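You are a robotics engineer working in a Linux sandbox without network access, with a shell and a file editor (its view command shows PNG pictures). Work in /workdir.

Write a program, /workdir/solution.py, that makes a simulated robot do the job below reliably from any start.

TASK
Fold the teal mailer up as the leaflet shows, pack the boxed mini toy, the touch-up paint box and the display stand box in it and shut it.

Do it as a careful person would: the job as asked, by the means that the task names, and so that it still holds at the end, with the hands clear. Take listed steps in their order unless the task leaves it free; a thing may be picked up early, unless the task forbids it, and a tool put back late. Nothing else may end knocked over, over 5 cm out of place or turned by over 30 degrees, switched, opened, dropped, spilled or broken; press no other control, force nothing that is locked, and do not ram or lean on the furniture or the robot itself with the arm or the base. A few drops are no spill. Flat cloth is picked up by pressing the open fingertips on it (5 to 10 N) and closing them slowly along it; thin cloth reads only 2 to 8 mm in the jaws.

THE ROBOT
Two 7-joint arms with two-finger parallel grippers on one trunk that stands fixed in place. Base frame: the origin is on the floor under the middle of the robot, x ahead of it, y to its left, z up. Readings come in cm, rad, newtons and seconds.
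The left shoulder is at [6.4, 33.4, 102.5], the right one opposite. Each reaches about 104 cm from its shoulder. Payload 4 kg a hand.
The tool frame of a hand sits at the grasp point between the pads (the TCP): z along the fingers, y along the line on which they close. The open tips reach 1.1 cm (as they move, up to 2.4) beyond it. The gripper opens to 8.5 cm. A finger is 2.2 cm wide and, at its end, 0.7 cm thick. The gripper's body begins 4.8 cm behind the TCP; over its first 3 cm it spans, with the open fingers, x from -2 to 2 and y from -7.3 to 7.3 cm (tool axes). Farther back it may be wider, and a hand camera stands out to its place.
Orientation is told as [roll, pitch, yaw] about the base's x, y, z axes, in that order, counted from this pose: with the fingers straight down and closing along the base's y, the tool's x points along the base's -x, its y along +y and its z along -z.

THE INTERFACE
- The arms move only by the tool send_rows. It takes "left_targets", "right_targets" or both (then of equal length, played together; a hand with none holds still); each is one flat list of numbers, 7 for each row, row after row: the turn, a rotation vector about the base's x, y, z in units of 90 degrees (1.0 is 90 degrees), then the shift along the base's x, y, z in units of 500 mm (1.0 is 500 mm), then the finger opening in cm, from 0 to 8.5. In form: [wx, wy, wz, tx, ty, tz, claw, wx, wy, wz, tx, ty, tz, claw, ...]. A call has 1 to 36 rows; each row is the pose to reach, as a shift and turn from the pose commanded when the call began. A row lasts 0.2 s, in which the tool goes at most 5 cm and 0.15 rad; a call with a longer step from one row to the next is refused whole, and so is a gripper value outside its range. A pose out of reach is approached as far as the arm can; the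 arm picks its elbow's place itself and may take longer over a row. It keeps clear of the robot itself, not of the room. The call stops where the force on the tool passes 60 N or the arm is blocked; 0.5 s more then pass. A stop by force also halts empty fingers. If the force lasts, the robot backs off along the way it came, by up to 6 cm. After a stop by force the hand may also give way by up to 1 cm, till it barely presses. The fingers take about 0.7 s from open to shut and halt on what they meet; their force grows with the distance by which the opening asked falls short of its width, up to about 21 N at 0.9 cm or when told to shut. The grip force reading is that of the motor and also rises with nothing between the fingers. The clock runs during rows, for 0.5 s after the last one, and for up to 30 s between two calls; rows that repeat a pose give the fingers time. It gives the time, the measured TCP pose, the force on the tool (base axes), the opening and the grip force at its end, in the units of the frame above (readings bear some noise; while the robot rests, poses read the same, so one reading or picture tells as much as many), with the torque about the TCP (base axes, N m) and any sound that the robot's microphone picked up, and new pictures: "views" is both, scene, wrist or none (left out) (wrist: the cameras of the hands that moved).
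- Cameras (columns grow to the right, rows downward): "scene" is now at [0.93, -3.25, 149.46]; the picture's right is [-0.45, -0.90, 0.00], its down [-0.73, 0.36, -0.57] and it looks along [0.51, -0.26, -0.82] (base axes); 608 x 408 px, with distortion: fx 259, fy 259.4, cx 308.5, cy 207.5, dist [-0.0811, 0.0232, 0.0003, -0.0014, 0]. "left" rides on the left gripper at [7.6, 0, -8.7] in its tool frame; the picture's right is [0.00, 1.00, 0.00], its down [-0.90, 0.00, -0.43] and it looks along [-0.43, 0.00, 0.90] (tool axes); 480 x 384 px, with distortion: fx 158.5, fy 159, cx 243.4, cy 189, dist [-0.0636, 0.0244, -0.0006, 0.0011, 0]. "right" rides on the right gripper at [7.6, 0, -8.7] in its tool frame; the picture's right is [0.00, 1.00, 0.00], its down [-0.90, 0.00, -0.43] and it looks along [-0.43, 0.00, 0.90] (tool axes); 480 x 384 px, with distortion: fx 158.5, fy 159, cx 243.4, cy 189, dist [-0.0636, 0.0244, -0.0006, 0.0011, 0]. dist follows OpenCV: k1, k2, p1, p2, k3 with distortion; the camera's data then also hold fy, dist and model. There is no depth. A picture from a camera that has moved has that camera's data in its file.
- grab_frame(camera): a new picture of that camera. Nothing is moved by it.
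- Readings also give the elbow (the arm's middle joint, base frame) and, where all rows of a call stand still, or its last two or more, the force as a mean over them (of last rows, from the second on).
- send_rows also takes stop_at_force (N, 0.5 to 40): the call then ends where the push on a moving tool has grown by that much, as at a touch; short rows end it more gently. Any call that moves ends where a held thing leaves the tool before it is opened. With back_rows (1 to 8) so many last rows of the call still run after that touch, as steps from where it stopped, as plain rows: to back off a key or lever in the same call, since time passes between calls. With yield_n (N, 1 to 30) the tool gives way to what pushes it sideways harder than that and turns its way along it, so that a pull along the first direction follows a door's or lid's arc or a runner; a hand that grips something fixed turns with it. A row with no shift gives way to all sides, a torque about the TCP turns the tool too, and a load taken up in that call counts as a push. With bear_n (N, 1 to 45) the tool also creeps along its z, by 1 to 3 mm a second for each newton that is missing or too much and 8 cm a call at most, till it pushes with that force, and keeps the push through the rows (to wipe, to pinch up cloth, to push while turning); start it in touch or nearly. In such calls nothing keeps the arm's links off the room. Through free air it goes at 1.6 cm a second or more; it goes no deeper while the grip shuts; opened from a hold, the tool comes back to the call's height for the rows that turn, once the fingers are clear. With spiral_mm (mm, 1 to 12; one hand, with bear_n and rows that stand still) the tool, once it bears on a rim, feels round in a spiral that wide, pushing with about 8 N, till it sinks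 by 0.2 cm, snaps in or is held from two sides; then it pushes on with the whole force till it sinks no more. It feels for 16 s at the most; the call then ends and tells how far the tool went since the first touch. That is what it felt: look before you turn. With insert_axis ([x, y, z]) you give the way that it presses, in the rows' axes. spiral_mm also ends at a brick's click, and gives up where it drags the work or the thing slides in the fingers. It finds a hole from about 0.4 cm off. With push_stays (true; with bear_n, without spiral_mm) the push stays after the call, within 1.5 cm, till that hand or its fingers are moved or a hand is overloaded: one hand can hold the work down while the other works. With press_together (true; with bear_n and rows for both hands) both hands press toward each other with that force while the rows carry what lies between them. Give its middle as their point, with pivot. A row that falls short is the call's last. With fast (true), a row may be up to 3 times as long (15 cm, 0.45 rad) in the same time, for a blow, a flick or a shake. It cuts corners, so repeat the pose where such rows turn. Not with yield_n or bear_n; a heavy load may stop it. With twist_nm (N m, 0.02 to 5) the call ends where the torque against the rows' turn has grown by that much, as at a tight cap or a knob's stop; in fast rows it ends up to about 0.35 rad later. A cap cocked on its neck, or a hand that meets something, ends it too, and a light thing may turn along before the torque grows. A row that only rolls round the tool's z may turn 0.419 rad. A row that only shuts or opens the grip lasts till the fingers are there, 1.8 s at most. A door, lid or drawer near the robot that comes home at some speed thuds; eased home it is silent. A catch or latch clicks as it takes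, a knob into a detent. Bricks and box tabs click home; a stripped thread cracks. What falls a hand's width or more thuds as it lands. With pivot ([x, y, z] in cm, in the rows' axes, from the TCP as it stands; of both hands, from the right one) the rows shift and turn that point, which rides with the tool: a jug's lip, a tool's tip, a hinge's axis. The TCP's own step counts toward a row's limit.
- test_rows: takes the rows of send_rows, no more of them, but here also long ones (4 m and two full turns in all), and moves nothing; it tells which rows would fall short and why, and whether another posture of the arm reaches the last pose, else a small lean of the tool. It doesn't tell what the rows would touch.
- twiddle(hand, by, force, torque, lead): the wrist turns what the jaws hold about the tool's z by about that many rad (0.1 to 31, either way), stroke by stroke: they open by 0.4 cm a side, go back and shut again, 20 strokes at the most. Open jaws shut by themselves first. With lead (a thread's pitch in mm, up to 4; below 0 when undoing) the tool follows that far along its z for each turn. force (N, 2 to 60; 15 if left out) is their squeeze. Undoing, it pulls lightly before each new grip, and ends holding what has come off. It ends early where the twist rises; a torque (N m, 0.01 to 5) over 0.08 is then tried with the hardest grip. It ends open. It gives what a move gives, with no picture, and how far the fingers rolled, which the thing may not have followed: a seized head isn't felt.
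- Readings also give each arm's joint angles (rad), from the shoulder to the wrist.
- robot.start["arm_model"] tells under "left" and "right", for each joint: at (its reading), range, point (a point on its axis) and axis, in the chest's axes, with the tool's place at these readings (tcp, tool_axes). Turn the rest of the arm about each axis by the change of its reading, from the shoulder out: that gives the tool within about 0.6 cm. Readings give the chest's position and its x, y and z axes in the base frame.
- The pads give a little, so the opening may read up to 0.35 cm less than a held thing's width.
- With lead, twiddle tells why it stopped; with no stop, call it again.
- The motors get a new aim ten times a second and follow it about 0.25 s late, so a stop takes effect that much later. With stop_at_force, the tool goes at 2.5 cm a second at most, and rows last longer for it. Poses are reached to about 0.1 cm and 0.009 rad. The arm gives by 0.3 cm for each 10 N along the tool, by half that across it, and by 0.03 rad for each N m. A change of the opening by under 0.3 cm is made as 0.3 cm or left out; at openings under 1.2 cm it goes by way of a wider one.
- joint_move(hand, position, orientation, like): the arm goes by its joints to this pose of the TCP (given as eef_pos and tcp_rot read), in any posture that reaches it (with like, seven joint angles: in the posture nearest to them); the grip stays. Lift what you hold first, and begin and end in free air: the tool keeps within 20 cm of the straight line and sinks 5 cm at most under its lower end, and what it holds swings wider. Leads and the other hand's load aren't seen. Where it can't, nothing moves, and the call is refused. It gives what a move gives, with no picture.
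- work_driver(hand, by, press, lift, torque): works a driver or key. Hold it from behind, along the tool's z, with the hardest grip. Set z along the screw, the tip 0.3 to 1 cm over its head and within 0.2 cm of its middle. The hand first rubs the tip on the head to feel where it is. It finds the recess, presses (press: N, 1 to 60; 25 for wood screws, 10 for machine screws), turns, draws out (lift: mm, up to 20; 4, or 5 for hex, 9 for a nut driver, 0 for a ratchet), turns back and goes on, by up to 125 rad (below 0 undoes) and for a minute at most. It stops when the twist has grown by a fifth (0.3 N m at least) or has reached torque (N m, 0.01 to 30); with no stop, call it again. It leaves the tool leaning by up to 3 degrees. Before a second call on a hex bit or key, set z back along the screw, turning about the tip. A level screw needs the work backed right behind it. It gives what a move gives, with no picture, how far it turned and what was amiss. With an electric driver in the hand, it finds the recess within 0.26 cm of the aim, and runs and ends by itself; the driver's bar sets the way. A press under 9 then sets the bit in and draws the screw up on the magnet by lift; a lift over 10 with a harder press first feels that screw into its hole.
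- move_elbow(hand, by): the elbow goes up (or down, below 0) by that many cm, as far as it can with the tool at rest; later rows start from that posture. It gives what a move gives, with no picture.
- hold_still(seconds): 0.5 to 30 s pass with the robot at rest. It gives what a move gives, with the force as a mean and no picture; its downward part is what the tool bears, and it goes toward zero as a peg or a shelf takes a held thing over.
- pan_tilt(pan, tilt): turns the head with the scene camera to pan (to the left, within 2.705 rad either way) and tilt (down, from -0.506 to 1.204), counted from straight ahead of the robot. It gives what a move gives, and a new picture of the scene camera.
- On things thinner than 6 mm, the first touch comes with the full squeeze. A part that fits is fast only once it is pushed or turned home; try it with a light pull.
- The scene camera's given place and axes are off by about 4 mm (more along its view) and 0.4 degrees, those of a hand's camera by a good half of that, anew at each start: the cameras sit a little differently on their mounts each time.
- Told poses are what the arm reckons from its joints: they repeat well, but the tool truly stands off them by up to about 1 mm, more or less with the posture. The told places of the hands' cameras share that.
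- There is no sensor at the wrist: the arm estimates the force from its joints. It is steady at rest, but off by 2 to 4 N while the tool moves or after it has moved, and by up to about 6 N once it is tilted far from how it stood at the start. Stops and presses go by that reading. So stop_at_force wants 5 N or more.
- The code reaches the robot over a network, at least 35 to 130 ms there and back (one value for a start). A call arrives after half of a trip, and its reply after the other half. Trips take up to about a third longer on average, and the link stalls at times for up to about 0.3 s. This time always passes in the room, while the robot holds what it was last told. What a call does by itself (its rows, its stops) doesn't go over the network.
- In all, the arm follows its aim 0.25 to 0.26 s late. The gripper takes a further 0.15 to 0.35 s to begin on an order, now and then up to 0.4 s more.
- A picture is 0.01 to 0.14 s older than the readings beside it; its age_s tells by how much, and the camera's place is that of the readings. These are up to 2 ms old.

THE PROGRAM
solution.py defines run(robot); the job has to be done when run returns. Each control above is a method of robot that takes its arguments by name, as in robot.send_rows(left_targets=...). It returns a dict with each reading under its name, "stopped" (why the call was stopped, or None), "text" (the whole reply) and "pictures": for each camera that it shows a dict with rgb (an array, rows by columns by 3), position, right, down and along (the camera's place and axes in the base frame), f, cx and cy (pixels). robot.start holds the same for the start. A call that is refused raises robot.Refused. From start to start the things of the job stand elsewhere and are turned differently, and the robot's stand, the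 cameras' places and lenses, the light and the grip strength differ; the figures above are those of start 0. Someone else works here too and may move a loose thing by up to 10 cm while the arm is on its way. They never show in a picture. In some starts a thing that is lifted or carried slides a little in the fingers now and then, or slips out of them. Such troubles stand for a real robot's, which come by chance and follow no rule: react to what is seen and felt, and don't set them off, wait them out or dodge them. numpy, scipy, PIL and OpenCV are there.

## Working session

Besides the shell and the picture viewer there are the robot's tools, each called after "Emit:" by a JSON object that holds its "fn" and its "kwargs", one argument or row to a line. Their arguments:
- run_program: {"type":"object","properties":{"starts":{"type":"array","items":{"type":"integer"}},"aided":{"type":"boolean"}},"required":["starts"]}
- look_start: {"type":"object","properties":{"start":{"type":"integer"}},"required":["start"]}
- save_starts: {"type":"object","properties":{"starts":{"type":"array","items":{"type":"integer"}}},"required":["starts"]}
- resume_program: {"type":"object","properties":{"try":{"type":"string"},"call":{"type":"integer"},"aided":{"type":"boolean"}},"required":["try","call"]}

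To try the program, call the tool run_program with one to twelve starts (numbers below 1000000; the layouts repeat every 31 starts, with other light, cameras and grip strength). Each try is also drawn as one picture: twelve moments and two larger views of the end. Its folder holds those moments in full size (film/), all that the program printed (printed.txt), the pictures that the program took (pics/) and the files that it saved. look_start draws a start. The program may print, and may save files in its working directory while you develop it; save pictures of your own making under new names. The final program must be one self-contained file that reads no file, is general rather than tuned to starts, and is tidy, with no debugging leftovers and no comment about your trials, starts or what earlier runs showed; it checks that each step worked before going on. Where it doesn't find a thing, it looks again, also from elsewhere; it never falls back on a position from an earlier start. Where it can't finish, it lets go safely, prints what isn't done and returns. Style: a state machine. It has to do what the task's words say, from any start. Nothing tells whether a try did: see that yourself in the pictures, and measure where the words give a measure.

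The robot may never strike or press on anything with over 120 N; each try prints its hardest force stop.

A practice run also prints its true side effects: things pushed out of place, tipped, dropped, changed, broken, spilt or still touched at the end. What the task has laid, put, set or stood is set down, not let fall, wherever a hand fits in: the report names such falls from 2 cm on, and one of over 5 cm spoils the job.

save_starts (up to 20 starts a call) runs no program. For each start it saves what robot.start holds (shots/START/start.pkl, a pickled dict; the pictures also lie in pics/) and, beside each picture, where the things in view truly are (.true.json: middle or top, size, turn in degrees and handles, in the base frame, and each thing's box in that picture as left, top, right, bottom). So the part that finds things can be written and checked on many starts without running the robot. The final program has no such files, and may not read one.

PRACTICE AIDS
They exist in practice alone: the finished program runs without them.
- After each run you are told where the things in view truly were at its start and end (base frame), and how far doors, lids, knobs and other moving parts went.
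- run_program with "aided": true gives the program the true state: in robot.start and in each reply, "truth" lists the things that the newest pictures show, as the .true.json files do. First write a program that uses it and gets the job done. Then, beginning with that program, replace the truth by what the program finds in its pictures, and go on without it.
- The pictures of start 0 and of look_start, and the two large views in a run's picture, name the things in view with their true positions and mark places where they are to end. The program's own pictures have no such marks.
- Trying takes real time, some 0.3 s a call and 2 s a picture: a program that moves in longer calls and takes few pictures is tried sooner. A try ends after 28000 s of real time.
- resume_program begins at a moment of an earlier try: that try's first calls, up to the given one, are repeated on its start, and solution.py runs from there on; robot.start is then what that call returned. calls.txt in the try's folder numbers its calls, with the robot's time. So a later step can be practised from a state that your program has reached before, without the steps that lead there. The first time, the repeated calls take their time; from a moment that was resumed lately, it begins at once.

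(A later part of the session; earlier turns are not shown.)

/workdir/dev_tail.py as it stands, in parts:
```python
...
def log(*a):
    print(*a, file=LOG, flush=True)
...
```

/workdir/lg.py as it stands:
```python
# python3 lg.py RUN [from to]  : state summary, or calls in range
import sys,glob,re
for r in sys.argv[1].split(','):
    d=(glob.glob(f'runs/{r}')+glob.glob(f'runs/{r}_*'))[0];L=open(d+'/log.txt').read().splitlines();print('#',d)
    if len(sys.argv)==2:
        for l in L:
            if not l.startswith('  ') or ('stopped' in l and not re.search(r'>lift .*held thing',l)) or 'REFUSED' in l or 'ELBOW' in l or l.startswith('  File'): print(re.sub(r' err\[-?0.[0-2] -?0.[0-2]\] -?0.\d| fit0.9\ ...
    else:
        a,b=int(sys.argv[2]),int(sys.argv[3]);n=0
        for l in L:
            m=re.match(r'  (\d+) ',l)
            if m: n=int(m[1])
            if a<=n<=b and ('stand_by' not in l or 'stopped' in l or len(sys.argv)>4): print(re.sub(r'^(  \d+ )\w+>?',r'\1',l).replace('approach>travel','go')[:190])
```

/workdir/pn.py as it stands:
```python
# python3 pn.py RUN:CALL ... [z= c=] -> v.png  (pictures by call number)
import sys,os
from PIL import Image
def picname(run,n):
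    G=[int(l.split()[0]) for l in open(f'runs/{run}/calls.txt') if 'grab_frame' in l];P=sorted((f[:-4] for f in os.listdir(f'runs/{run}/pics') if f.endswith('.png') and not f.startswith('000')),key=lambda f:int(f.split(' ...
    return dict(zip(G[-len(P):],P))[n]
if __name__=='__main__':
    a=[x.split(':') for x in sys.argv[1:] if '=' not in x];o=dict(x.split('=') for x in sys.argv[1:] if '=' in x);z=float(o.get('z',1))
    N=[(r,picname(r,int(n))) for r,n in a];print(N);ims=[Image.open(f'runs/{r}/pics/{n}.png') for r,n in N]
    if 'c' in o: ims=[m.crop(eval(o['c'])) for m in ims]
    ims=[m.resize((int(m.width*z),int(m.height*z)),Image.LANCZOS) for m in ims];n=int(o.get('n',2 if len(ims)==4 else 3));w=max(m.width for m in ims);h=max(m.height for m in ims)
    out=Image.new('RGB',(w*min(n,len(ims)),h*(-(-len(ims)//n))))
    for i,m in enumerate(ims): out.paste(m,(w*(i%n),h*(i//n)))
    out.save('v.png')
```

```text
truly, at the start (base frame, cm): teal mailer middle [51.7, 31.3, 74.1], turned -16.0 degrees; boxed mini toy middle [38.9, 53.4, 75.3], turned -16.0 degrees; teal mailer inside top [51.8, 31.7, 74.3], turned -16.0 degrees; touch-up paint box middle [79.0, 39.9, 74.9], turned 104.0 degrees; display stand box middle [82.3, 63.3, 74.8], turned -123.0 degrees; teal mailer left lid wing middle [46.6, 52.0, 74.1], turned to 0.0 degrees (shut 90.0, open 0.0); teal mailer left back ear middle [42.9, 43.4, 74.1], turned to 0.0 degrees (shut 90.0, open 0.0); mailer leaflet middle [55.6, 71.6, 88.2], turned 1.0 degrees; teal mailer left inner wall middle [33.0, 36.6, 74.1], turned to 0.0 degrees (shut 90.0, open 0.0); teal mailer left wall top middle [36.3, 35.7, 74.1], turned to 0.0 degrees (shut 90.0, open 0.0); teal mailer lid middle [56.7, 49.1, 74.1], turned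 to -0.0 degrees (shut 90.0, open 0.0); teal mailer left outer wall middle [39.7, 34.7, 74.1], turned to 0.0 degrees (shut 90.0, open 0.0); teal mailer tuck flap middle [59.1, 57.5, 74.1], turned to -0.0 degrees (shut 90.0, open 0.0); teal mailer back wall middle [54.2, 40.3, 74.1], turned to -0.0 degrees (shut 90.0, open 0.0); teal mailer front wall middle [49.1, 22.4, 74.1], turned to 0.0 degrees (shut 90.0, open 0.0); teal mailer left front ear middle [37.9, 25.7, 74.1], turned to -0.0 degrees (shut 90.0, open 0.0)
truly, at the end (base frame, cm): teal mailer right wall top middle [40.6, 20.1, 80.4], turned to 91.3 degrees (shut 90.0, open 0.0); teal mailer right outer wall middle [40.5, 19.8, 77.3], turned to 89.6 degrees (shut 90.0, open 0.0); teal mailer right lid wing middle [40.9, 20.9, 77.9], turned to 89.1 degrees (shut 90.0, open 0.0); teal mailer front wall middle [37.9, 30.7, 77.3], turned to 89.2 degrees (shut 90.0, open 0.0); teal mailer right inner wall middle [40.7, 20.5, 77.3], turned to 88.0 degrees (shut 90.0, open 0.0); teal mailer left wall top middle [46.9, 37.0, 80.4], turned to 94.6 degrees (shut 90.0, open 0.0); teal mailer back wall middle [49.4, 26.5, 77.3], turned to 91.2 degrees (shut 90.0, open 0.0); teal mailer left lid wing middle [46.6, 36.3, 77.9], turned to 89.5 degrees (shut 90.0, open 0.0); teal mailer left outer wall middle [47.0, 37.4, 77.3], turned to 89.6 degrees (shut 90.0, open 0.0); teal mailer left inner wall middle [46.7, 36.7, 77.3], turned to 84.7 degrees (shut 90.0, open 0.0); teal mailer lid middle [43.8, 28.6, 80.2], turned to 91.0 degrees (shut 90.0, open 0.0); mailer leaflet middle [55.6, 71.6, 88.2], turned 1.0 degrees; door lever middle [3.9, 82.2, 102.1], turned to -0.0 degrees (shut 0.0, open 40.0)
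truly, parts that move: teal mailer left lid wing turns from 90 (shut) to 0 (open) degrees: 0 at the start, 0 to 154 on the way, 89.5 at the end; teal mailer left back ear turns from 90 (shut) to 0 (open) degrees: 0 at the start, -65.1 to 143.2 on the way, 89.5 at the end; teal mailer left inner wall turns from 90 (shut) to 0 (open) degrees: 0 at the start, 0 to 101.3 on the way, 84.7 at the end; teal mailer left wall top turns from 90 (shut) to 0 (open) degrees: 0 at the start, -0.6 to 96.4 on the way, 94.6 at the end; teal mailer lid turns from 90 (shut) to 0 (open) degrees: -0 at the start, -4.7 to 91 on the way, 91 at the end; teal mailer left outer wall turns from 90 (shut) to 0 (open) degrees: 0 at the start, 0 to 89.7 on the way, 89.6 at the end; teal mailer tuck flap turns from 90 (shut) to 0 (open) degrees: -0 at the start, -0 to 114.3 on the way, 88.8 at the end; teal mailer back wall turns from 90 (shut) to 0 (open) degrees: -0 at the start, -0 to 158.3 on the way, 91.2 at the end
clear the way: the display stand box is not in the fingers
side walls: the mailer has moved
The mailer is folded, packed and shut.

start 144: the program ran to its end; ended at 886 s after 383 calls; force stops 0; side effects: none; picture: runs/072_start144/film.png
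truly, at the start (base frame, cm): teal mailer middle [54.6, 9.4, 74.1], turned -81.0 degrees; boxed mini toy middle [79.7, 30.5, 75.3], turned 159.0 degrees; teal mailer inside top [55.0, 9.4, 74.3], turned -81.0 degrees; touch-up paint box middle [82.1, -14.7, 74.9], turned -124.0 degrees; display stand box middle [66.9, -25.7, 74.8], turned 48.0 degrees; teal mailer left inner wall middle [51.5, 28.5, 74.1], turned to 0.0 degrees (shut 90.0, open 0.0); teal mailer left wall top middle [52.1, 25.2, 74.1], turned to 0.0 degrees (shut 90.0, open 0.0); teal mailer left outer wall middle [52.6, 21.7, 74.1], turned to 0.0 degrees (shut 90.0, open 0.0); teal mailer left back ear middle [61.8, 22.4, 74.1], turned to 0.0 degrees (shut 90.0, open 0.0); teal mailer left front ear middle [43.7, 19.5, 74.1], turned to -0.0 degrees (shut 90.0, open 0.0); teal mailer left lid wing middle [71.2, 22.7, 74.1], turned to 0.0 degrees (shut 90.0, open 0.0); teal mailer back wall middle [63.8, 10.8, 74.1], turned to -0.0 degrees (shut 90.0, open 0.0); teal mailer front wall middle [45.5, 7.9, 74.1], turned to 0.0 degrees (shut 90.0, open 0.0); teal mailer lid middle [72.8, 12.3, 74.1], turned to -0.0 degrees (shut 90.0, open 0.0); teal mailer right front ear middle [47.4, -3.7, 74.1], turned to -0.0 degrees (shut 90.0, open 0.0); teal mailer right inner wall middle [57.7, -9.8, 74.1], turned to 0.0 degrees (shut 90.0, open 0.0)
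truly, at the end (base frame, cm): teal mailer left wall top middle [52.7, 10.1, 80.4], turned to 93.7 degrees (shut 90.0, open 0.0); teal mailer right wall top middle [58.0, -7.2, 80.4], turned to 93.7 degrees (shut 90.0, open 0.0); teal mailer left outer wall middle [52.6, 10.4, 77.3], turned to 89.6 degrees (shut 90.0, open 0.0); teal mailer left lid wing middle [53.0, 9.3, 77.9], turned to 89.4 degrees (shut 90.0, open 0.0); teal mailer left inner wall middle [52.8, 9.7, 77.3], turned to 85.6 degrees (shut 90.0, open 0.0); teal mailer right outer wall middle [58.1, -7.5, 77.3], turned to 89.6 degrees (shut 90.0, open 0.0); teal mailer right lid wing middle [57.8, -6.4, 77.9], turned to 89.0 degrees (shut 90.0, open 0.0); teal mailer right inner wall middle [57.9, -6.8, 77.3], turned to 85.7 degrees (shut 90.0, open 0.0); teal mailer lid middle [55.4, 1.4, 80.2], turned to 90.8 degrees (shut 90.0, open 0.0); teal mailer front wall middle [49.4, -0.4, 77.3], turned to 89.2 degrees (shut 90.0, open 0.0); teal mailer back wall middle [61.2, 3.2, 77.3], turned to 91.2 degrees (shut 90.0, open 0.0)
truly, parts that move: teal mailer left inner wall turns from 90 (shut) to 0 (open) degrees: 0 at the start, 0 to 108.3 on the way, 85.6 at the end; teal mailer left wall top turns from 90 (shut) to 0 (open) degrees: 0 at the start, -0.6 to 94.9 on the way, 93.7 at the end; teal mailer left outer wall turns from 90 (shut) to 0 (open) degrees: 0 at the start, 0 to 90.4 on the way, 89.6 at the end; teal mailer left back ear turns from 90 (shut) to 0 (open) degrees: 0 at the start, -61.5 to 143.1 on the way, 89.5 at the end; teal mailer left front ear turns from 90 (shut) to 0 (open) degrees: -0 at the start, -20.5 to 149.1 on the way, 89.5 at the end; teal mailer left lid wing turns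 from 90 (shut) to 0 (open) degrees: 0 at the start, 0 to 152.2 on the way, 89.4 at the end; teal mailer back wall turns from 90 (shut) to 0 (open) degrees: -0 at the start, -0 to 157.2 on the way, 91.2 at the end; teal mailer front wall turns from 90 (shut) to 0 (open) degrees: 0 at the start, 0 to 143.8 on the way, 89.2 at the end
The mailer is folded, packed and shut.

start 146: the program ran to its end; ended at 1084 s after 524 calls; force stops 0; side effects: none; picture: runs/072_start146/film.png
truly, at the start (base frame, cm): teal mailer middle [51.9, 4.5, 74.1], turned -50.0 degrees; boxed mini toy middle [51.0, 27.9, 75.3], turned -168.0 degrees; teal mailer inside top [52.2, 4.7, 74.3], turned -50.0 degrees; touch-up paint box middle [74.3, -0.5, 74.9], turned -52.0 degrees; display stand box middle [79.8, -7.3, 74.8], turned 90.0 degrees; teal mailer right front ear middle [52.5, -10.4, 74.1], turned to -0.0 degrees (shut 90.0, open 0.0); teal mailer left inner wall middle [39.4, 19.3, 74.1], turned to 0.0 degrees (shut 90.0, open 0.0); teal mailer left wall top middle [41.6, 16.7, 74.1], turned to 0.0 degrees (shut 90.0, open 0.0); teal mailer right wall top middle [62.3, -7.7, 74.1], turned to 0.0 degrees (shut 90.0, open 0.0); teal mailer right inner wall middle [64.5, -10.3, 74.1], turned to 0.0 degrees (shut 90.0, open 0.0); teal mailer right outer wall middle [60.0, -5.1, 74.1], turned to 0.0 degrees (shut 90.0, open 0.0); teal mailer left outer wall middle [43.9, 14.0, 74.1], turned to 0.0 degrees (shut 90.0, open 0.0); teal mailer left back ear middle [51.4, 19.4, 74.1], turned to 0.0 degrees (shut 90.0, open 0.0); teal mailer front wall middle [44.9, -1.5, 74.1], turned to 0.0 degrees (shut 90.0, open 0.0); teal mailer left front ear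 middle [37.4, 7.5, 74.1], turned to -0.0 degrees (shut 90.0, open 0.0); teal mailer left lid wing middle [59.3, 24.5, 74.1], turned to 0.0 degrees (shut 90.0, open 0.0)
truly, at the end (base frame, cm): teal mailer left wall top middle [53.1, 12.1, 80.4], turned to 93.7 degrees (shut 90.0, open 0.0); teal mailer right wall top middle [56.9, -5.6, 80.5], turned to 84.4 degrees (shut 90.0, open 0.0); teal mailer left outer wall middle [53.1, 12.4, 77.3], turned to 89.6 degrees (shut 90.0, open 0.0); teal mailer left lid wing middle [53.3, 11.3, 77.9], turned to 89.8 degrees (shut 90.0, open 0.0); teal mailer right outer wall middle [57.0, -5.9, 77.3], turned to 89.6 degrees (shut 90.0, open 0.0); teal mailer left inner wall middle [53.2, 11.7, 77.3], turned to 85.7 degrees (shut 90.0, open 0.0); teal mailer right lid wing middle [56.7, -4.8, 77.9], turned to 89.3 degrees (shut 90.0, open 0.0); teal mailer right inner wall middle [56.8, -5.2, 77.4], turned to 94.9 degrees (shut 90.0, open 0.0); teal mailer lid middle [55.0, 3.3, 80.2], turned to 91.0 degrees (shut 90.0, open 0.0); teal mailer front wall middle [49.0, 2.0, 77.3], turned to 89.2 degrees (shut 90.0, open 0.0); teal mailer tuck flap middle [49.3, 2.0, 77.2], turned to 88.6 degrees (shut 90.0, open 0.0); teal mailer back wall middle [61.0, 4.5, 77.3], turned to 91.2 degrees (shut 90.0, open 0.0); mailer leaflet middle [82.5, 32.1, 88.2], turned -45.0 degrees
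truly, parts that move: teal mailer right front ear turns from 90 (shut) to 0 (open) degrees: -0 at the start, -22.3 to 151.9 on the way, 89.5 at the end; teal mailer left inner wall turns from 90 (shut) to 0 (open) degrees: 0 at the start, 0 to 109.1 on the way, 85.7 at the end; teal mailer left wall top turns from 90 (shut) to 0 (open) degrees: 0 at the start, -0.6 to 94.1 on the way, 93.7 at the end; teal mailer right wall top turns from 90 (shut) to 0 (open) degrees: 0 at the start, -0.4 to 84.4 on the way, 84.4 at the end; teal mailer right inner wall turns from 90 (shut) to 0 (open) degrees: 0 at the start, 0 to 107.5 on the way, 94.9 at the end; teal mailer right outer wall turns from 90 (shut) to 0 (open) degrees: 0 at the start, -0.5 to 90.4 on the way, 89.6 at the end; teal mailer left outer wall turns from 90 (shut) to 0 (open) degrees: 0 at the start, 0 to 90.3 on the way, 89.6 at the end; teal mailer left back ear turns from 90 (shut) to 0 (open) degrees: 0 at the start, -54.1 to 141.9 on the way, 89.5 at the end
clear the way: the touch-up paint box is not in the fingers
clear the way: the touch-up paint box is not where it seemed to be
The mailer is folded, packed and shut.

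start 147: the program ran to its end; ended at 1021 s after 484 calls; force stops 0; side effects: none; picture: runs/072_start147/film.png
truly, at the start (base frame, cm): teal mailer middle [53.5, -14.4, 74.1], turned -63.0 degrees; boxed mini toy middle [57.9, 12.9, 75.3], turned -42.0 degrees; teal mailer inside top [53.8, -14.2, 74.3], turned -63.0 degrees; touch-up paint box middle [87.9, -13.9, 74.9], turned 137.0 degrees; display stand box middle [76.4, -29.6, 74.8], turned 115.0 degrees; teal mailer left inner wall middle [44.7, 3.0, 74.1], turned to 0.0 degrees (shut 90.0, open 0.0); teal mailer left back ear middle [56.3, 0.3, 74.1], turned to 0.0 degrees (shut 90.0, open 0.0); teal mailer left wall top middle [46.2, -0.1, 74.1], turned to 0.0 degrees (shut 90.0, open 0.0); teal mailer left lid wing middle [65.2, 3.4, 74.1], turned to 0.0 degrees (shut 90.0, open 0.0); teal mailer left outer wall middle [47.8, -3.2, 74.1], turned to 0.0 degrees (shut 90.0, open 0.0); teal mailer right front ear middle [50.6, -29.0, 74.1], turned to -0.0 degrees (shut 90.0, open 0.0); teal mailer front wall middle [45.2, -18.5, 74.1], turned to 0.0 degrees (shut 90.0, open 0.0); teal mailer right outer wall middle [59.1, -25.5, 74.1], turned to 0.0 degrees (shut 90.0, open 0.0); mailer leaflet middle [85.1, 16.2, 88.2], turned -43.0 degrees; teal mailer right wall top middle [60.7, -28.6, 74.1], turned to 0.0 degrees (shut 90.0, open 0.0); teal mailer left front ear middle [40.0, -8.0, 74.1], turned to -0.0 degrees (shut 90.0, open 0.0)
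truly, at the end (base frame, cm): teal mailer left wall top middle [49.2, 0.7, 80.4], turned to 93.7 degrees (shut 90.0, open 0.0); teal mailer right wall top middle [53.7, -16.8, 80.4], turned to 93.6 degrees (shut 90.0, open 0.0); teal mailer left outer wall middle [49.2, 1.0, 77.3], turned to 89.6 degrees (shut 90.0, open 0.0); teal mailer left lid wing middle [49.5, -0.1, 77.9], turned to 89.4 degrees (shut 90.0, open 0.0); teal mailer left inner wall middle [49.3, 0.3, 77.3], turned to 85.7 degrees (shut 90.0, open 0.0); teal mailer right outer wall middle [53.7, -17.1, 77.3], turned to 89.6 degrees (shut 90.0, open 0.0); teal mailer right lid wing middle [53.5, -16.0, 77.9], turned to 89.0 degrees (shut 90.0, open 0.0); teal mailer right inner wall middle [53.6, -16.4, 77.3], turned to 85.8 degrees (shut 90.0, open 0.0); teal mailer front wall middle [45.4, -9.6, 77.3], turned to 89.2 degrees (shut 90.0, open 0.0); teal mailer lid middle [51.5, -8.1, 80.2], turned to 91.0 degrees (shut 90.0, open 0.0); teal mailer back wall middle [57.3, -6.6, 77.3], turned to 91.2 degrees (shut 90.0, open 0.0); mailer leaflet middle [85.1, 16.2, 88.2], turned -43.0 degrees; door lever middle [57.3, 58.9, 102.1], turned to -0.0 degrees (shut 0.0, open 40.0)
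truly, parts that move: teal mailer left inner wall turns from 90 (shut) to 0 (open) degrees: 0 at the start, 0 to 107 on the way, 85.7 at the end; teal mailer left back ear turns from 90 (shut) to 0 (open) degrees: 0 at the start, -53 to 141.5 on the way, 89.5 at the end; teal mailer left wall top turns from 90 (shut) to 0 (open) degrees: 0 at the start, -0.5 to 94 on the way, 93.7 at the end; teal mailer left lid wing turns from 90 (shut) to 0 (open) degrees: 0 at the start, 0 to 152.3 on the way, 89.4 at the end; teal mailer left outer wall turns from 90 (shut) to 0 (open) degrees: 0 at the start, 0 to 90.4 on the way, 89.6 at the end; teal mailer right front ear turns from 90 (shut) to 0 (open) degrees: -0 at the start, -5.3 to 145.4 on the way, 89.5 at the end; teal mailer front wall turns from 90 (shut) to 0 (open) degrees: 0 at the start, 0 to 137.3 on the way, 89.2 at the end; teal mailer right outer wall turns from 90 (shut) to 0 (open) degrees: 0 at the start, -0.1 to 90.2 on the way, 89.6 at the end
The mailer is folded, packed and shut.

start 148: the program ran to its end; ended at 1052 s after 503 calls; force stops 0; side effects: none; picture: runs/072_start148/film.png
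truly, at the start (base frame, cm): teal mailer middle [57.7, -19.0, 74.1], turned -34.0 degrees; boxed mini toy middle [62.4, 15.5, 75.3], turned 155.0 degrees; teal mailer inside top [57.9, -18.7, 74.3], turned -34.0 degrees; touch-up paint box middle [90.5, -18.1, 74.9], turned 37.0 degrees; display stand box middle [92.1, -32.5, 74.8], turned 112.0 degrees; teal mailer left lid wing middle [59.1, 2.3, 74.1], turned to 0.0 degrees (shut 90.0, open 0.0); teal mailer left back ear middle [53.0, -4.9, 74.1], turned to 0.0 degrees (shut 90.0, open 0.0); teal mailer front wall middle [52.5, -26.7, 74.1], turned to 0.0 degrees (shut 90.0, open 0.0); teal mailer left front ear middle [42.8, -20.2, 74.1], turned to -0.0 degrees (shut 90.0, open 0.0); teal mailer lid middle [67.9, -3.7, 74.1], turned to -0.0 degrees (shut 90.0, open 0.0); teal mailer tuck flap middle [72.7, 3.7, 74.1], turned to -0.0 degrees (shut 90.0, open 0.0); teal mailer left inner wall middle [41.5, -8.3, 74.1], turned to 0.0 degrees (shut 90.0, open 0.0); teal mailer left wall top middle [44.4, -10.2, 74.1], turned to 0.0 degrees (shut 90.0, open 0.0); teal mailer left outer wall middle [47.3, -12.1, 74.1], turned to 0.0 degrees (shut 90.0, open 0.0); teal mailer back wall middle [62.8, -11.3, 74.1], turned to -0.0 degrees (shut 90.0, open 0.0); teal mailer right front ear middle [62.4, -33.2, 74.1], turned to -0.0 degrees (shut 90.0, open 0.0)
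truly, at the end (base frame, cm): teal mailer left wall top middle [51.1, -1.7, 80.4], turned to 93.8 degrees (shut 90.0, open 0.0); teal mailer right wall top middle [56.1, -19.0, 80.4], turned to 93.5 degrees (shut 90.0, open 0.0); teal mailer left outer wall middle [51.0, -1.4, 77.3], turned to 89.6 degrees (shut 90.0, open 0.0); teal mailer left lid wing middle [51.3, -2.4, 77.9], turned to 89.0 degrees (shut 90.0, open 0.0); teal mailer left inner wall middle [51.2, -2.1, 77.3], turned to 85.6 degrees (shut 90.0, open 0.0); teal mailer right outer wall middle [56.2, -19.3, 77.3], turned to 89.6 degrees (shut 90.0, open 0.0); teal mailer right lid wing middle [55.9, -18.2, 77.9], turned to 90.1 degrees (shut 90.0, open 0.0); teal mailer right inner wall middle [56.0, -18.7, 77.3], turned to 85.8 degrees (shut 90.0, open 0.0); teal mailer front wall middle [47.6, -12.1, 77.3], turned to 89.2 degrees (shut 90.0, open 0.0); teal mailer lid middle [53.6, -10.4, 80.2], turned to 91.0 degrees (shut 90.0, open 0.0); teal mailer back wall middle [59.4, -8.7, 77.3], turned to 91.2 degrees (shut 90.0, open 0.0); mailer leaflet middle [88.9, 12.2, 88.2], turned -45.0 degrees; door lever middle [60.9, 55.4, 102.1], turned to -0.0 degrees (shut 0.0, open 40.0)
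truly, parts that move: teal mailer left lid wing turns from 90 (shut) to 0 (open) degrees: 0 at the start, 0 to 150.7 on the way, 89 at the end; teal mailer left back ear turns from 90 (shut) to 0 (open) degrees: 0 at the start, -56.2 to 140.9 on the way, 89.5 at the end; teal mailer front wall turns from 90 (shut) to 0 (open) degrees: 0 at the start, 0 to 143.8 on the way, 89.2 at the end; teal mailer left front ear turns from 90 (shut) to 0 (open) degrees: -0 at the start, -20.7 to 148.6 on the way, 89.5 at the end; teal mailer lid turns from 90 (shut) to 0 (open) degrees: -0 at the start, -4.5 to 91 on the way, 91 at the end; teal mailer tuck flap turns from 90 (shut) to 0 (open) degrees: -0 at the start, -0 to 113.6 on the way, 88.9 at the end; teal mailer left inner wall turns from 90 (shut) to 0 (open) degrees: 0 at the start, 0 to 101 on the way, 85.6 at the end; teal mailer left wall top turns from 90 (shut) to 0 (open) degrees: 0 at the start, -0.5 to 97.2 on the way, 93.8 at the end
The mailer is folded, packed and shut.

start 149: the program ran to its end; ended at 957 s after 445 calls; force stops 0; side effects: none; picture: runs/072_start149/film.png
truly, at the start (base frame, cm): teal mailer middle [56.3, -13.0, 74.1], turned -40.0 degrees; boxed mini toy middle [58.5, 27.8, 75.3], turned 58.0 degrees; teal mailer inside top [56.6, -12.7, 74.3], turned -40.0 degrees; touch-up paint box middle [87.6, -15.2, 74.9], turned 39.0 degrees; display stand box middle [86.2, -6.5, 74.8], turned 138.0 degrees; teal mailer left lid wing middle [60.2, 8.0, 74.1], turned to 0.0 degrees (shut 90.0, open 0.0); teal mailer left back ear middle [53.3, 1.6, 74.1], turned to 0.0 degrees (shut 90.0, open 0.0); teal mailer left inner wall middle [41.5, -0.5, 74.1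], turned to 0.0 degrees (shut 90.0, open 0.0); teal mailer left wall top middle [44.1, -2.7, 74.1], turned to 0.0 degrees (shut 90.0, open 0.0); teal mailer left outer wall middle [46.8, -4.9, 74.1], turned to 0.0 degrees (shut 90.0, open 0.0); teal mailer lid middle [68.2, 1.1, 74.1], turned to -0.0 degrees (shut 90.0, open 0.0); teal mailer back wall middle [62.3, -5.9, 74.1], turned to -0.0 degrees (shut 90.0, open 0.0); teal mailer tuck flap middle [73.9, 7.8, 74.1], turned to -0.0 degrees (shut 90.0, open 0.0); teal mailer front wall middle [50.3, -20.1, 74.1], turned to 0.0 degrees (shut 90.0, open 0.0); teal mailer right front ear middle [59.4, -27.6, 74.1], turned to -0.0 degrees (shut 90.0, open 0.0); mailer leaflet middle [86.0, 21.5, 88.2], turned -45.0 degrees
truly, at the end (base frame, cm): teal mailer left wall top middle [49.9, 3.5, 80.4], turned to 93.6 degrees (shut 90.0, open 0.0); teal mailer right wall top middle [55.2, -13.7, 80.4], turned to 93.6 degrees (shut 90.0, open 0.0); teal mailer left outer wall middle [49.8, 3.8, 77.3], turned to 89.6 degrees (shut 90.0, open 0.0); teal mailer left lid wing middle [50.2, 2.8, 77.9], turned to 89.5 degrees (shut 90.0, open 0.0); teal mailer left inner wall middle [50.0, 3.2, 77.3], turned to 85.8 degrees (shut 90.0, open 0.0); teal mailer right outer wall middle [55.3, -14.1, 77.3], turned to 89.6 degrees (shut 90.0, open 0.0); teal mailer right lid wing middle [54.9, -13.0, 77.9], turned to 89.0 degrees (shut 90.0, open 0.0); teal mailer right inner wall middle [55.1, -13.4, 77.3], turned to 85.8 degrees (shut 90.0, open 0.0); teal mailer front wall middle [46.6, -6.9, 77.3], turned to 89.2 degrees (shut 90.0, open 0.0); teal mailer tuck flap middle [46.9, -6.8, 77.3], turned to 89.2 degrees (shut 90.0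, open 0.0); teal mailer lid middle [52.6, -5.1, 80.3], turned to 90.4 degrees (shut 90.0, open 0.0); teal mailer back wall middle [58.4, -3.3, 77.3], turned to 91.2 degrees (shut 90.0, open 0.0); mailer leaflet middle [86.0, 21.5, 88.2], turned -45.0 degrees
truly, parts that move: teal mailer left lid wing turns from 90 (shut) to 0 (open) degrees: 0 at the start, 0 to 152.1 on the way, 89.5 at the end; teal mailer left back ear turns from 90 (shut) to 0 (open) degrees: 0 at the start, -56.5 to 143.3 on the way, 89.5 at the end; teal mailer left inner wall turns from 90 (shut) to 0 (open) degrees: 0 at the start, 0 to 109.1 on the way, 85.8 at the end; teal mailer left wall top turns from 90 (shut) to 0 (open) degrees: 0 at the start, -0.5 to 95.1 on the way, 93.6 at the end; teal mailer left outer wall turns from 90 (shut) to 0 (open) degrees: 0 at the start, 0 to 90.4 on the way, 89.6 at the end; teal mailer lid turns from 90 (shut) to 0 (open) degrees: -0 at the start, -4.8 to 90.4 on the way, 90.4 at the end; teal mailer back wall turns from 90 (shut) to 0 (open) degrees: -0 at the start, -0 to 155.9 on the way, 91.2 at the end; teal mailer tuck flap turns from 90 (shut) to 0 (open) degrees: -0 at the start, -0 to 114.9 on the way, 89.2 at the end
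The mailer is folded, packed and shut.

start 150: the program ran to its end; ended at 1078 s after 505 calls; force stops 0; side effects: none; picture: runs/072_start150/film.png
truly, at the start (base frame, cm): teal mailer middle [56.0, -17.0, 74.1], turned -29.0 degrees; boxed mini toy middle [41.5, 5.8, 75.3], turned 70.0 degrees; teal mailer inside top [56.2, -16.6, 74.3], turned -29.0 degrees; touch-up paint box middle [86.6, -10.1, 74.9], turned -51.0 degrees; display stand box middle [90.2, -28.5, 74.8], turned 112.0 degrees; teal mailer front wall middle [51.5, -25.1, 74.1], turned to 0.0 degrees (shut 90.0, open 0.0); teal mailer left lid wing middle [55.8, 4.4, 74.1], turned to 0.0 degrees (shut 90.0, open 0.0); teal mailer left front ear middle [41.3, -19.3, 74.1], turned to -0.0 degrees (shut 90.0, open 0.0); teal mailer left back ear middle [50.2, -3.3, 74.1], turned to 0.0 degrees (shut 90.0, open 0.0); teal mailer right front ear middle [61.9, -30.7, 74.1], turned to -0.0 degrees (shut 90.0, open 0.0); teal mailer left inner wall middle [39.1, -7.6, 74.1], turned to 0.0 degrees (shut 90.0, open 0.0); teal mailer left wall top middle [42.1, -9.2, 74.1], turned to 0.0 degrees (shut 90.0, open 0.0); teal mailer left outer wall middle [45.1, -10.9, 74.1], turned to 0.0 degrees (shut 90.0, open 0.0); teal mailer lid middle [65.0, -0.8, 74.1], turned to -0.0 degrees (shut 90.0, open 0.0); teal mailer right outer wall middle [67.0, -23.0, 74.1], turned to 0.0 degrees (shut 90.0, open 0.0); teal mailer back wall middle [60.6, -8.8, 74.1], turned to -0.0 degrees (shut 90.0, open 0.0)
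truly, at the end (base frame, cm): teal mailer left wall top middle [50.3, -1.0, 80.4], turned to 93.8 degrees (shut 90.0, open 0.0); teal mailer right wall top middle [55.1, -18.4, 80.4], turned to 93.6 degrees (shut 90.0, open 0.0); teal mailer left outer wall middle [50.2, -0.7, 77.3], turned to 89.6 degrees (shut 90.0, open 0.0); teal mailer left lid wing middle [50.5, -1.8, 77.9], turned to 89.5 degrees (shut 90.0, open 0.0); teal mailer left inner wall middle [50.4, -1.4, 77.3], turned to 85.6 degrees (shut 90.0, open 0.0); teal mailer right outer wall middle [55.2, -18.7, 77.3], turned to 89.6 degrees (shut 90.0, open 0.0); teal mailer right lid wing middle [54.9, -17.7, 77.9], turned to 89.0 degrees (shut 90.0, open 0.0); teal mailer right inner wall middle [55.0, -18.0, 77.3], turned to 85.8 degrees (shut 90.0, open 0.0); teal mailer front wall middle [46.8, -11.4, 77.3], turned to 89.2 degrees (shut 90.0, open 0.0); teal mailer lid middle [52.7, -9.7, 80.2], turned to 91.0 degrees (shut 90.0, open 0.0); teal mailer back wall middle [58.6, -8.1, 77.3], turned to 91.2 degrees (shut 90.0, open 0.0); mailer leaflet middle [86.0, 14.5, 88.2], turned -45.0 degrees; light switch rocker middle [87.2, 23.6, 119.3], turned to 7.0 degrees (shut -7.0, open 7.0)
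truly, parts that move: teal mailer front wall turns from 90 (shut) to 0 (open) degrees: 0 at the start, 0 to 142.9 on the way, 89.2 at the end; teal mailer left lid wing turns from 90 (shut) to 0 (open) degrees: 0 at the start, 0 to 152.9 on the way, 89.5 at the end; teal mailer left front ear turns from 90 (shut) to 0 (open) degrees: -0 at the start, -18.1 to 149.1 on the way, 89.5 at the end; teal mailer left back ear turns from 90 (shut) to 0 (open) degrees: 0 at the start, -55.7 to 142.9 on the way, 89.5 at the end; teal mailer right front ear turns from 90 (shut) to 0 (open) degrees: -0 at the start, -18.1 to 148.1 on the way, 89.5 at the end; teal mailer left inner wall turns from 90 (shut) to 0 (open) degrees: 0 at the start, 0 to 108.6 on the way, 85.6 at the end; teal mailer left wall top turns from 90 (shut) to 0 (open) degrees: 0 at the start, -0.6 to 94.1 on the way, 93.8 at the end; teal mailer left outer wall turns from 90 (shut) to 0 (open) degrees: 0 at the start, 0 to 90.4 on the way, 89.6 at the end
The mailer is folded, packed and shut.

start 151: the program ran to its end; ended at 900 s after 423 calls; force stops 0; side effects: none; picture: runs/072_start151/film.png
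truly, at the start (base frame, cm): teal mailer middle [53.8, 3.1, 74.1], turned -54.0 degrees; boxed mini toy middle [53.6, 29.6, 75.3], turned -35.0 degrees; teal mailer inside top [54.1, 3.3, 74.3], turned -54.0 degrees; touch-up paint box middle [91.3, -0.9, 74.9], turned -167.0 degrees; display stand box middle [73.5, -21.6, 74.8], turned 116.0 degrees; teal mailer left back ear middle [54.4, 18.0, 74.1], turned to 0.0 degrees (shut 90.0, open 0.0); teal mailer left inner wall middle [42.5, 18.9, 74.1], turned to 0.0 degrees (shut 90.0, open 0.0); teal mailer left wall top middle [44.5, 16.1, 74.1], turned to 0.0 degrees (shut 90.0, open 0.0); teal mailer left outer wall middle [46.5, 13.2, 74.1], turned to 0.0 degrees (shut 90.0, open 0.0); teal mailer left lid wing middle [62.7, 22.5, 74.1], turned to 0.0 degrees (shut 90.0, open 0.0); teal mailer left front ear middle [39.5, 7.3, 74.1], turned to -0.0 degrees (shut 90.0, open 0.0); teal mailer back wall middle [61.4, 8.5, 74.1], turned to -0.0 degrees (shut 90.0, open 0.0); teal mailer lid middle [68.8, 13.9, 74.1], turned to -0.0 degrees (shut 90.0, open 0.0); teal mailer right front ear middle [53.2, -11.8, 74.1], turned to -0.0 degrees (shut 90.0, open 0.0); teal mailer front wall middle [46.3, -2.3, 74.1], turned to 0.0 degrees (shut 90.0, open 0.0); teal mailer tuck flap middle [75.9, 19.0, 74.1], turned to -0.0 degrees (shut 90.0, open 0.0)
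truly, at the end (base frame, cm): teal mailer left wall top middle [52.2, 12.5, 80.4], turned to 93.2 degrees (shut 90.0, open 0.0); teal mailer right wall top middle [55.5, -5.3, 80.4], turned to 93.6 degrees (shut 90.0, open 0.0); teal mailer left outer wall middle [52.1, 12.8, 77.3], turned to 89.6 degrees (shut 90.0, open 0.0); teal mailer right outer wall middle [55.5, -5.6, 77.3], turned to 89.6 degrees (shut 90.0, open 0.0); teal mailer left lid wing middle [52.3, 11.7, 77.9], turned to 89.4 degrees (shut 90.0, open 0.0); teal mailer left inner wall middle [52.2, 12.1, 77.3], turned to 86.2 degrees (shut 90.0, open 0.0); teal mailer right lid wing middle [55.4, -4.5, 77.9], turned to 89.5 degrees (shut 90.0, open 0.0); teal mailer right inner wall middle [55.4, -4.9, 77.3], turned to 85.7 degrees (shut 90.0, open 0.0); teal mailer lid middle [53.9, 3.6, 80.2], turned to 91.0 degrees (shut 90.0, open 0.0); teal mailer front wall middle [47.7, 2.5, 77.3], turned to 89.2 degrees (shut 90.0, open 0.0); teal mailer tuck flap middle [48.0, 2.5, 77.2], turned to 88.6 degrees (shut 90.0, open 0.0); teal mailer back wall middle [59.8, 4.7, 77.3], turned to 91.2 degrees (shut 90.0, open 0.0); mailer leaflet middle [83.5, 32.3, 88.2], turned -45.0 degrees
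truly, parts that move: teal mailer left back ear turns from 90 (shut) to 0 (open) degrees: 0 at the start, -61 to 140.4 on the way, 89.5 at the end; teal mailer left inner wall turns from 90 (shut) to 0 (open) degrees: 0 at the start, 0 to 110.5 on the way, 86.2 at the end; teal mailer left wall top turns from 90 (shut) to 0 (open) degrees: 0 at the start, -0.6 to 94.1 on the way, 93.2 at the end; teal mailer left outer wall turns from 90 (shut) to 0 (open) degrees: 0 at the start, 0 to 90.3 on the way, 89.6 at the end; teal mailer left lid wing turns from 90 (shut) to 0 (open) degrees: 0 at the start, 0 to 152 on the way, 89.4 at the end; teal mailer left front ear turns from 90 (shut) to 0 (open) degrees: -0 at the start, -18.7 to 148.9 on the way, 89.5 at the end; teal mailer back wall turns from 90 (shut) to 0 (open) degrees: -0 at the start, -0 to 157.5 on the way, 91.2 at the end; teal mailer lid turns from 90 (shut) to 0 (open) degrees: -0 at the start, -4.6 to 91 on the way, 91 at the end
The mailer is folded, packed and shut.

start 152: the program ran to its end; ended at 1032 s after 487 calls; force stops 0; side effects: none; picture: runs/072_start152/film.png
truly, at the start (base frame, cm): teal mailer middle [53.3, -9.3, 74.1], turned -54.0 degrees; boxed mini toy middle [49.7, 17.6, 75.3], turned -81.0 degrees; teal mailer inside top [53.6, -9.1, 74.3], turned -54.0 degrees; touch-up paint box middle [87.8, -5.2, 74.9], turned 45.0 degrees; display stand box middle [73.6, -18.6, 74.8], turned 49.0 degrees; teal mailer right front ear middle [52.6, -24.2, 74.1], turned to -0.0 degrees (shut 90.0, open 0.0); teal mailer right wall top middle [62.6, -22.3, 74.1], turned to 0.0 degrees (shut 90.0, open 0.0); teal mailer right outer wall middle [60.5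, -19.5, 74.1], turned to 0.0 degrees (shut 90.0, open 0.0); teal mailer right inner wall middle [64.5, -25.1, 74.1], turned to 0.0 degrees (shut 90.0, open 0.0); teal mailer front wall middle [45.7, -14.7, 74.1], turned to 0.0 degrees (shut 90.0, open 0.0); teal mailer left back ear middle [53.9, 5.6, 74.1], turned to 0.0 degrees (shut 90.0, open 0.0); teal mailer left lid wing middle [62.2, 10.1, 74.1], turned to 0.0 degrees (shut 90.0, open 0.0); teal mailer left inner wall middle [42.0, 6.5, 74.1], turned to 0.0 degrees (shut 90.0, open 0.0); teal mailer right back ear middle [67.5, -13.5, 74.1], turned to 0.0 degrees (shut 90.0, open 0.0); teal mailer left wall top middle [44.0, 3.7, 74.1], turned to 0.0 degrees (shut 90.0, open 0.0); teal mailer left outer wall middle [46.0, 0.9, 74.1], turned to 0.0 degrees (shut 90.0, open 0.0)
truly, at the end (base frame, cm): teal mailer left wall top middle [51.2, 3.4, 80.5], turned to 88.3 degrees (shut 90.0, open 0.0); teal mailer right wall top middle [56.0, -14.0, 80.4], turned to 93.6 degrees (shut 90.0, open 0.0); teal mailer left outer wall middle [51.1, 3.8, 77.3], turned to 89.6 degrees (shut 90.0, open 0.0); teal mailer left lid wing middle [51.5, 2.7, 77.9], turned to 90.0 degrees (shut 90.0, open 0.0); teal mailer left inner wall middle [51.3, 3.1, 77.4], turned to 91.0 degrees (shut 90.0, open 0.0); teal mailer right outer wall middle [56.1, -14.3, 77.3], turned to 89.6 degrees (shut 90.0, open 0.0); teal mailer right lid wing middle [55.8, -13.2, 77.9], turned to 89.0 degrees (shut 90.0, open 0.0); teal mailer right inner wall middle [55.9, -13.6, 77.3], turned to 85.8 degrees (shut 90.0, open 0.0); teal mailer front wall middle [47.6, -6.9, 77.3], turned to 89.2 degrees (shut 90.0, open 0.0); teal mailer lid middle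 [53.6, -5.3, 80.2], turned to 91.0 degrees (shut 90.0, open 0.0); teal mailer back wall middle [59.5, -3.6, 77.3], turned to 91.2 degrees (shut 90.0, open 0.0); mailer leaflet middle [82.5, 25.1, 88.2], turned -45.0 degrees; light switch rocker middle [83.7, 34.2, 119.3], turned to 7.0 degrees (shut -7.0, open 7.0)
truly, parts that move: teal mailer right front ear turns from 90 (shut) to 0 (open) degrees: -0 at the start, -19.9 to 149.7 on the way, 89.6 at the end; teal mailer right wall top turns from 90 (shut) to 0 (open) degrees: 0 at the start, -0.5 to 94.9 on the way, 93.6 at the end; teal mailer right outer wall turns from 90 (shut) to 0 (open) degrees: 0 at the start, -0.2 to 90.3 on the way, 89.6 at the end; teal mailer right inner wall turns from 90 (shut) to 0 (open) degrees: 0 at the start, 0 to 107.6 on the way, 85.8 at the end; teal mailer front wall turns from 90 (shut) to 0 (open) degrees: 0 at the start, 0 to 143.5 on the way, 89.2 at the end; teal mailer left back ear turns from 90 (shut) to 0 (open) degrees: 0 at the start, -60.6 to 143.7 on the way, 89.5 at the end; teal mailer left lid wing turns from 90 (shut) to 0 (open) degrees: 0 at the start, 0 to 153.1 on the way, 90 at the end; teal mailer left inner wall turns from 90 (shut) to 0 (open) degrees: 0 at the start, 0 to 109.4 on the way, 91 at the end
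The mailer is folded, packed and shut.
```

```bash
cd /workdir
for n in 135 136 142 143 144 146 147 148 149 150 151 152; do echo "$n clicks: $(grep -o click runs/072_start$n/log.txt | wc -l) other sounds: $(grep -o 'heard.*' runs/072_start$n/log.txt | grep -v click | tr '\n' ';') minElbow: $(grep -o 'ELBOW[-0-9]*' runs/072_start$n/log.txt | sed s/ELBOW// | sort -n | head -1)"; python3 lg.py 072_start$n | grep -E '^!!|limit|REFUSED|blocked' | cut -c1-170; done
cat > tmp/g.py <<'E'
import sys,re,os
from PIL import Image,ImageDraw
from pn import picname
R=sys.argv[1:];ims=[]
for r in R:
    L=[l for l in open(f'runs/{r}/log.txt') if l.startswith('== ')]
    n=[int(re.search(r'-(\d+) t',l)[1]) for l in L if l.startswith('== flap')][-1];e=int(re.search(r'-(\d+) t',L[-1])[1])
    t=Image.new('RGB',(600,240))
    for i,c in enumerate((n-1,e-1)): t.paste(Image.open(f'runs/{r}/pics/{picname(r,c)}.png').crop((110,0,370,208)).resize((300,240),Image.LANCZOS),(300*i,0))
    ImageDraw.Draw(t).text((3,225),r,fill='white');ims.append(t)
o=Image.new('RGB',(1800,240*-(-len(ims)//3)))
for i,t in enumerate(ims): o.paste(t,(600*(i%3),240*(i//3)))
o.save('v.png')
E
python3 tmp/g.py $(cd runs; ls -d 072_*)
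```

```text
135 clicks: 4 other sounds:  minElbow: 
136 clicks: 4 other sounds:  minElbow: 
!! clear the way 15 Trouble('the boxed mini toy is not where it seemed to be')
!! side walls 242 Trouble('the side wall is not in the fingers')
  273 side_walls>lock r8 p[8.2 1.0 6.2] F[1 -0 3] w0.00 stopped in row 8 (right hand): the force on the tool passed its limit at 66 N (the readings are from after the sto
142 clicks: 4 other sounds:  minElbow: 
143 clicks: 4 other sounds:  minElbow: 
!! clear the way 86 Trouble('the display stand box is not in the fingers')
!! side walls 311 Trouble('the mailer has moved')
144 clicks: 4 other sounds:  minElbow: 
   REFUSED side_walls>hold_front_wall>approach>travel>make_way>unwind it found no way there; nothing moved
146 clicks: 4 other sounds:  minElbow: 
!! clear the way 54 Trouble('the touch-up paint box is not in the fingers')
!! clear the way 66 Trouble('the touch-up paint box is not where it seemed to be')
147 clicks: 4 other sounds:  minElbow: 
148 clicks: 4 other sounds:  minElbow: 11
149 clicks: 4 other sounds:  minElbow: 
150 clicks: 4 other sounds:  minElbow: 
151 clicks: 4 other sounds:  minElbow: 
152 clicks: 4 other sounds:  minElbow: 
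```

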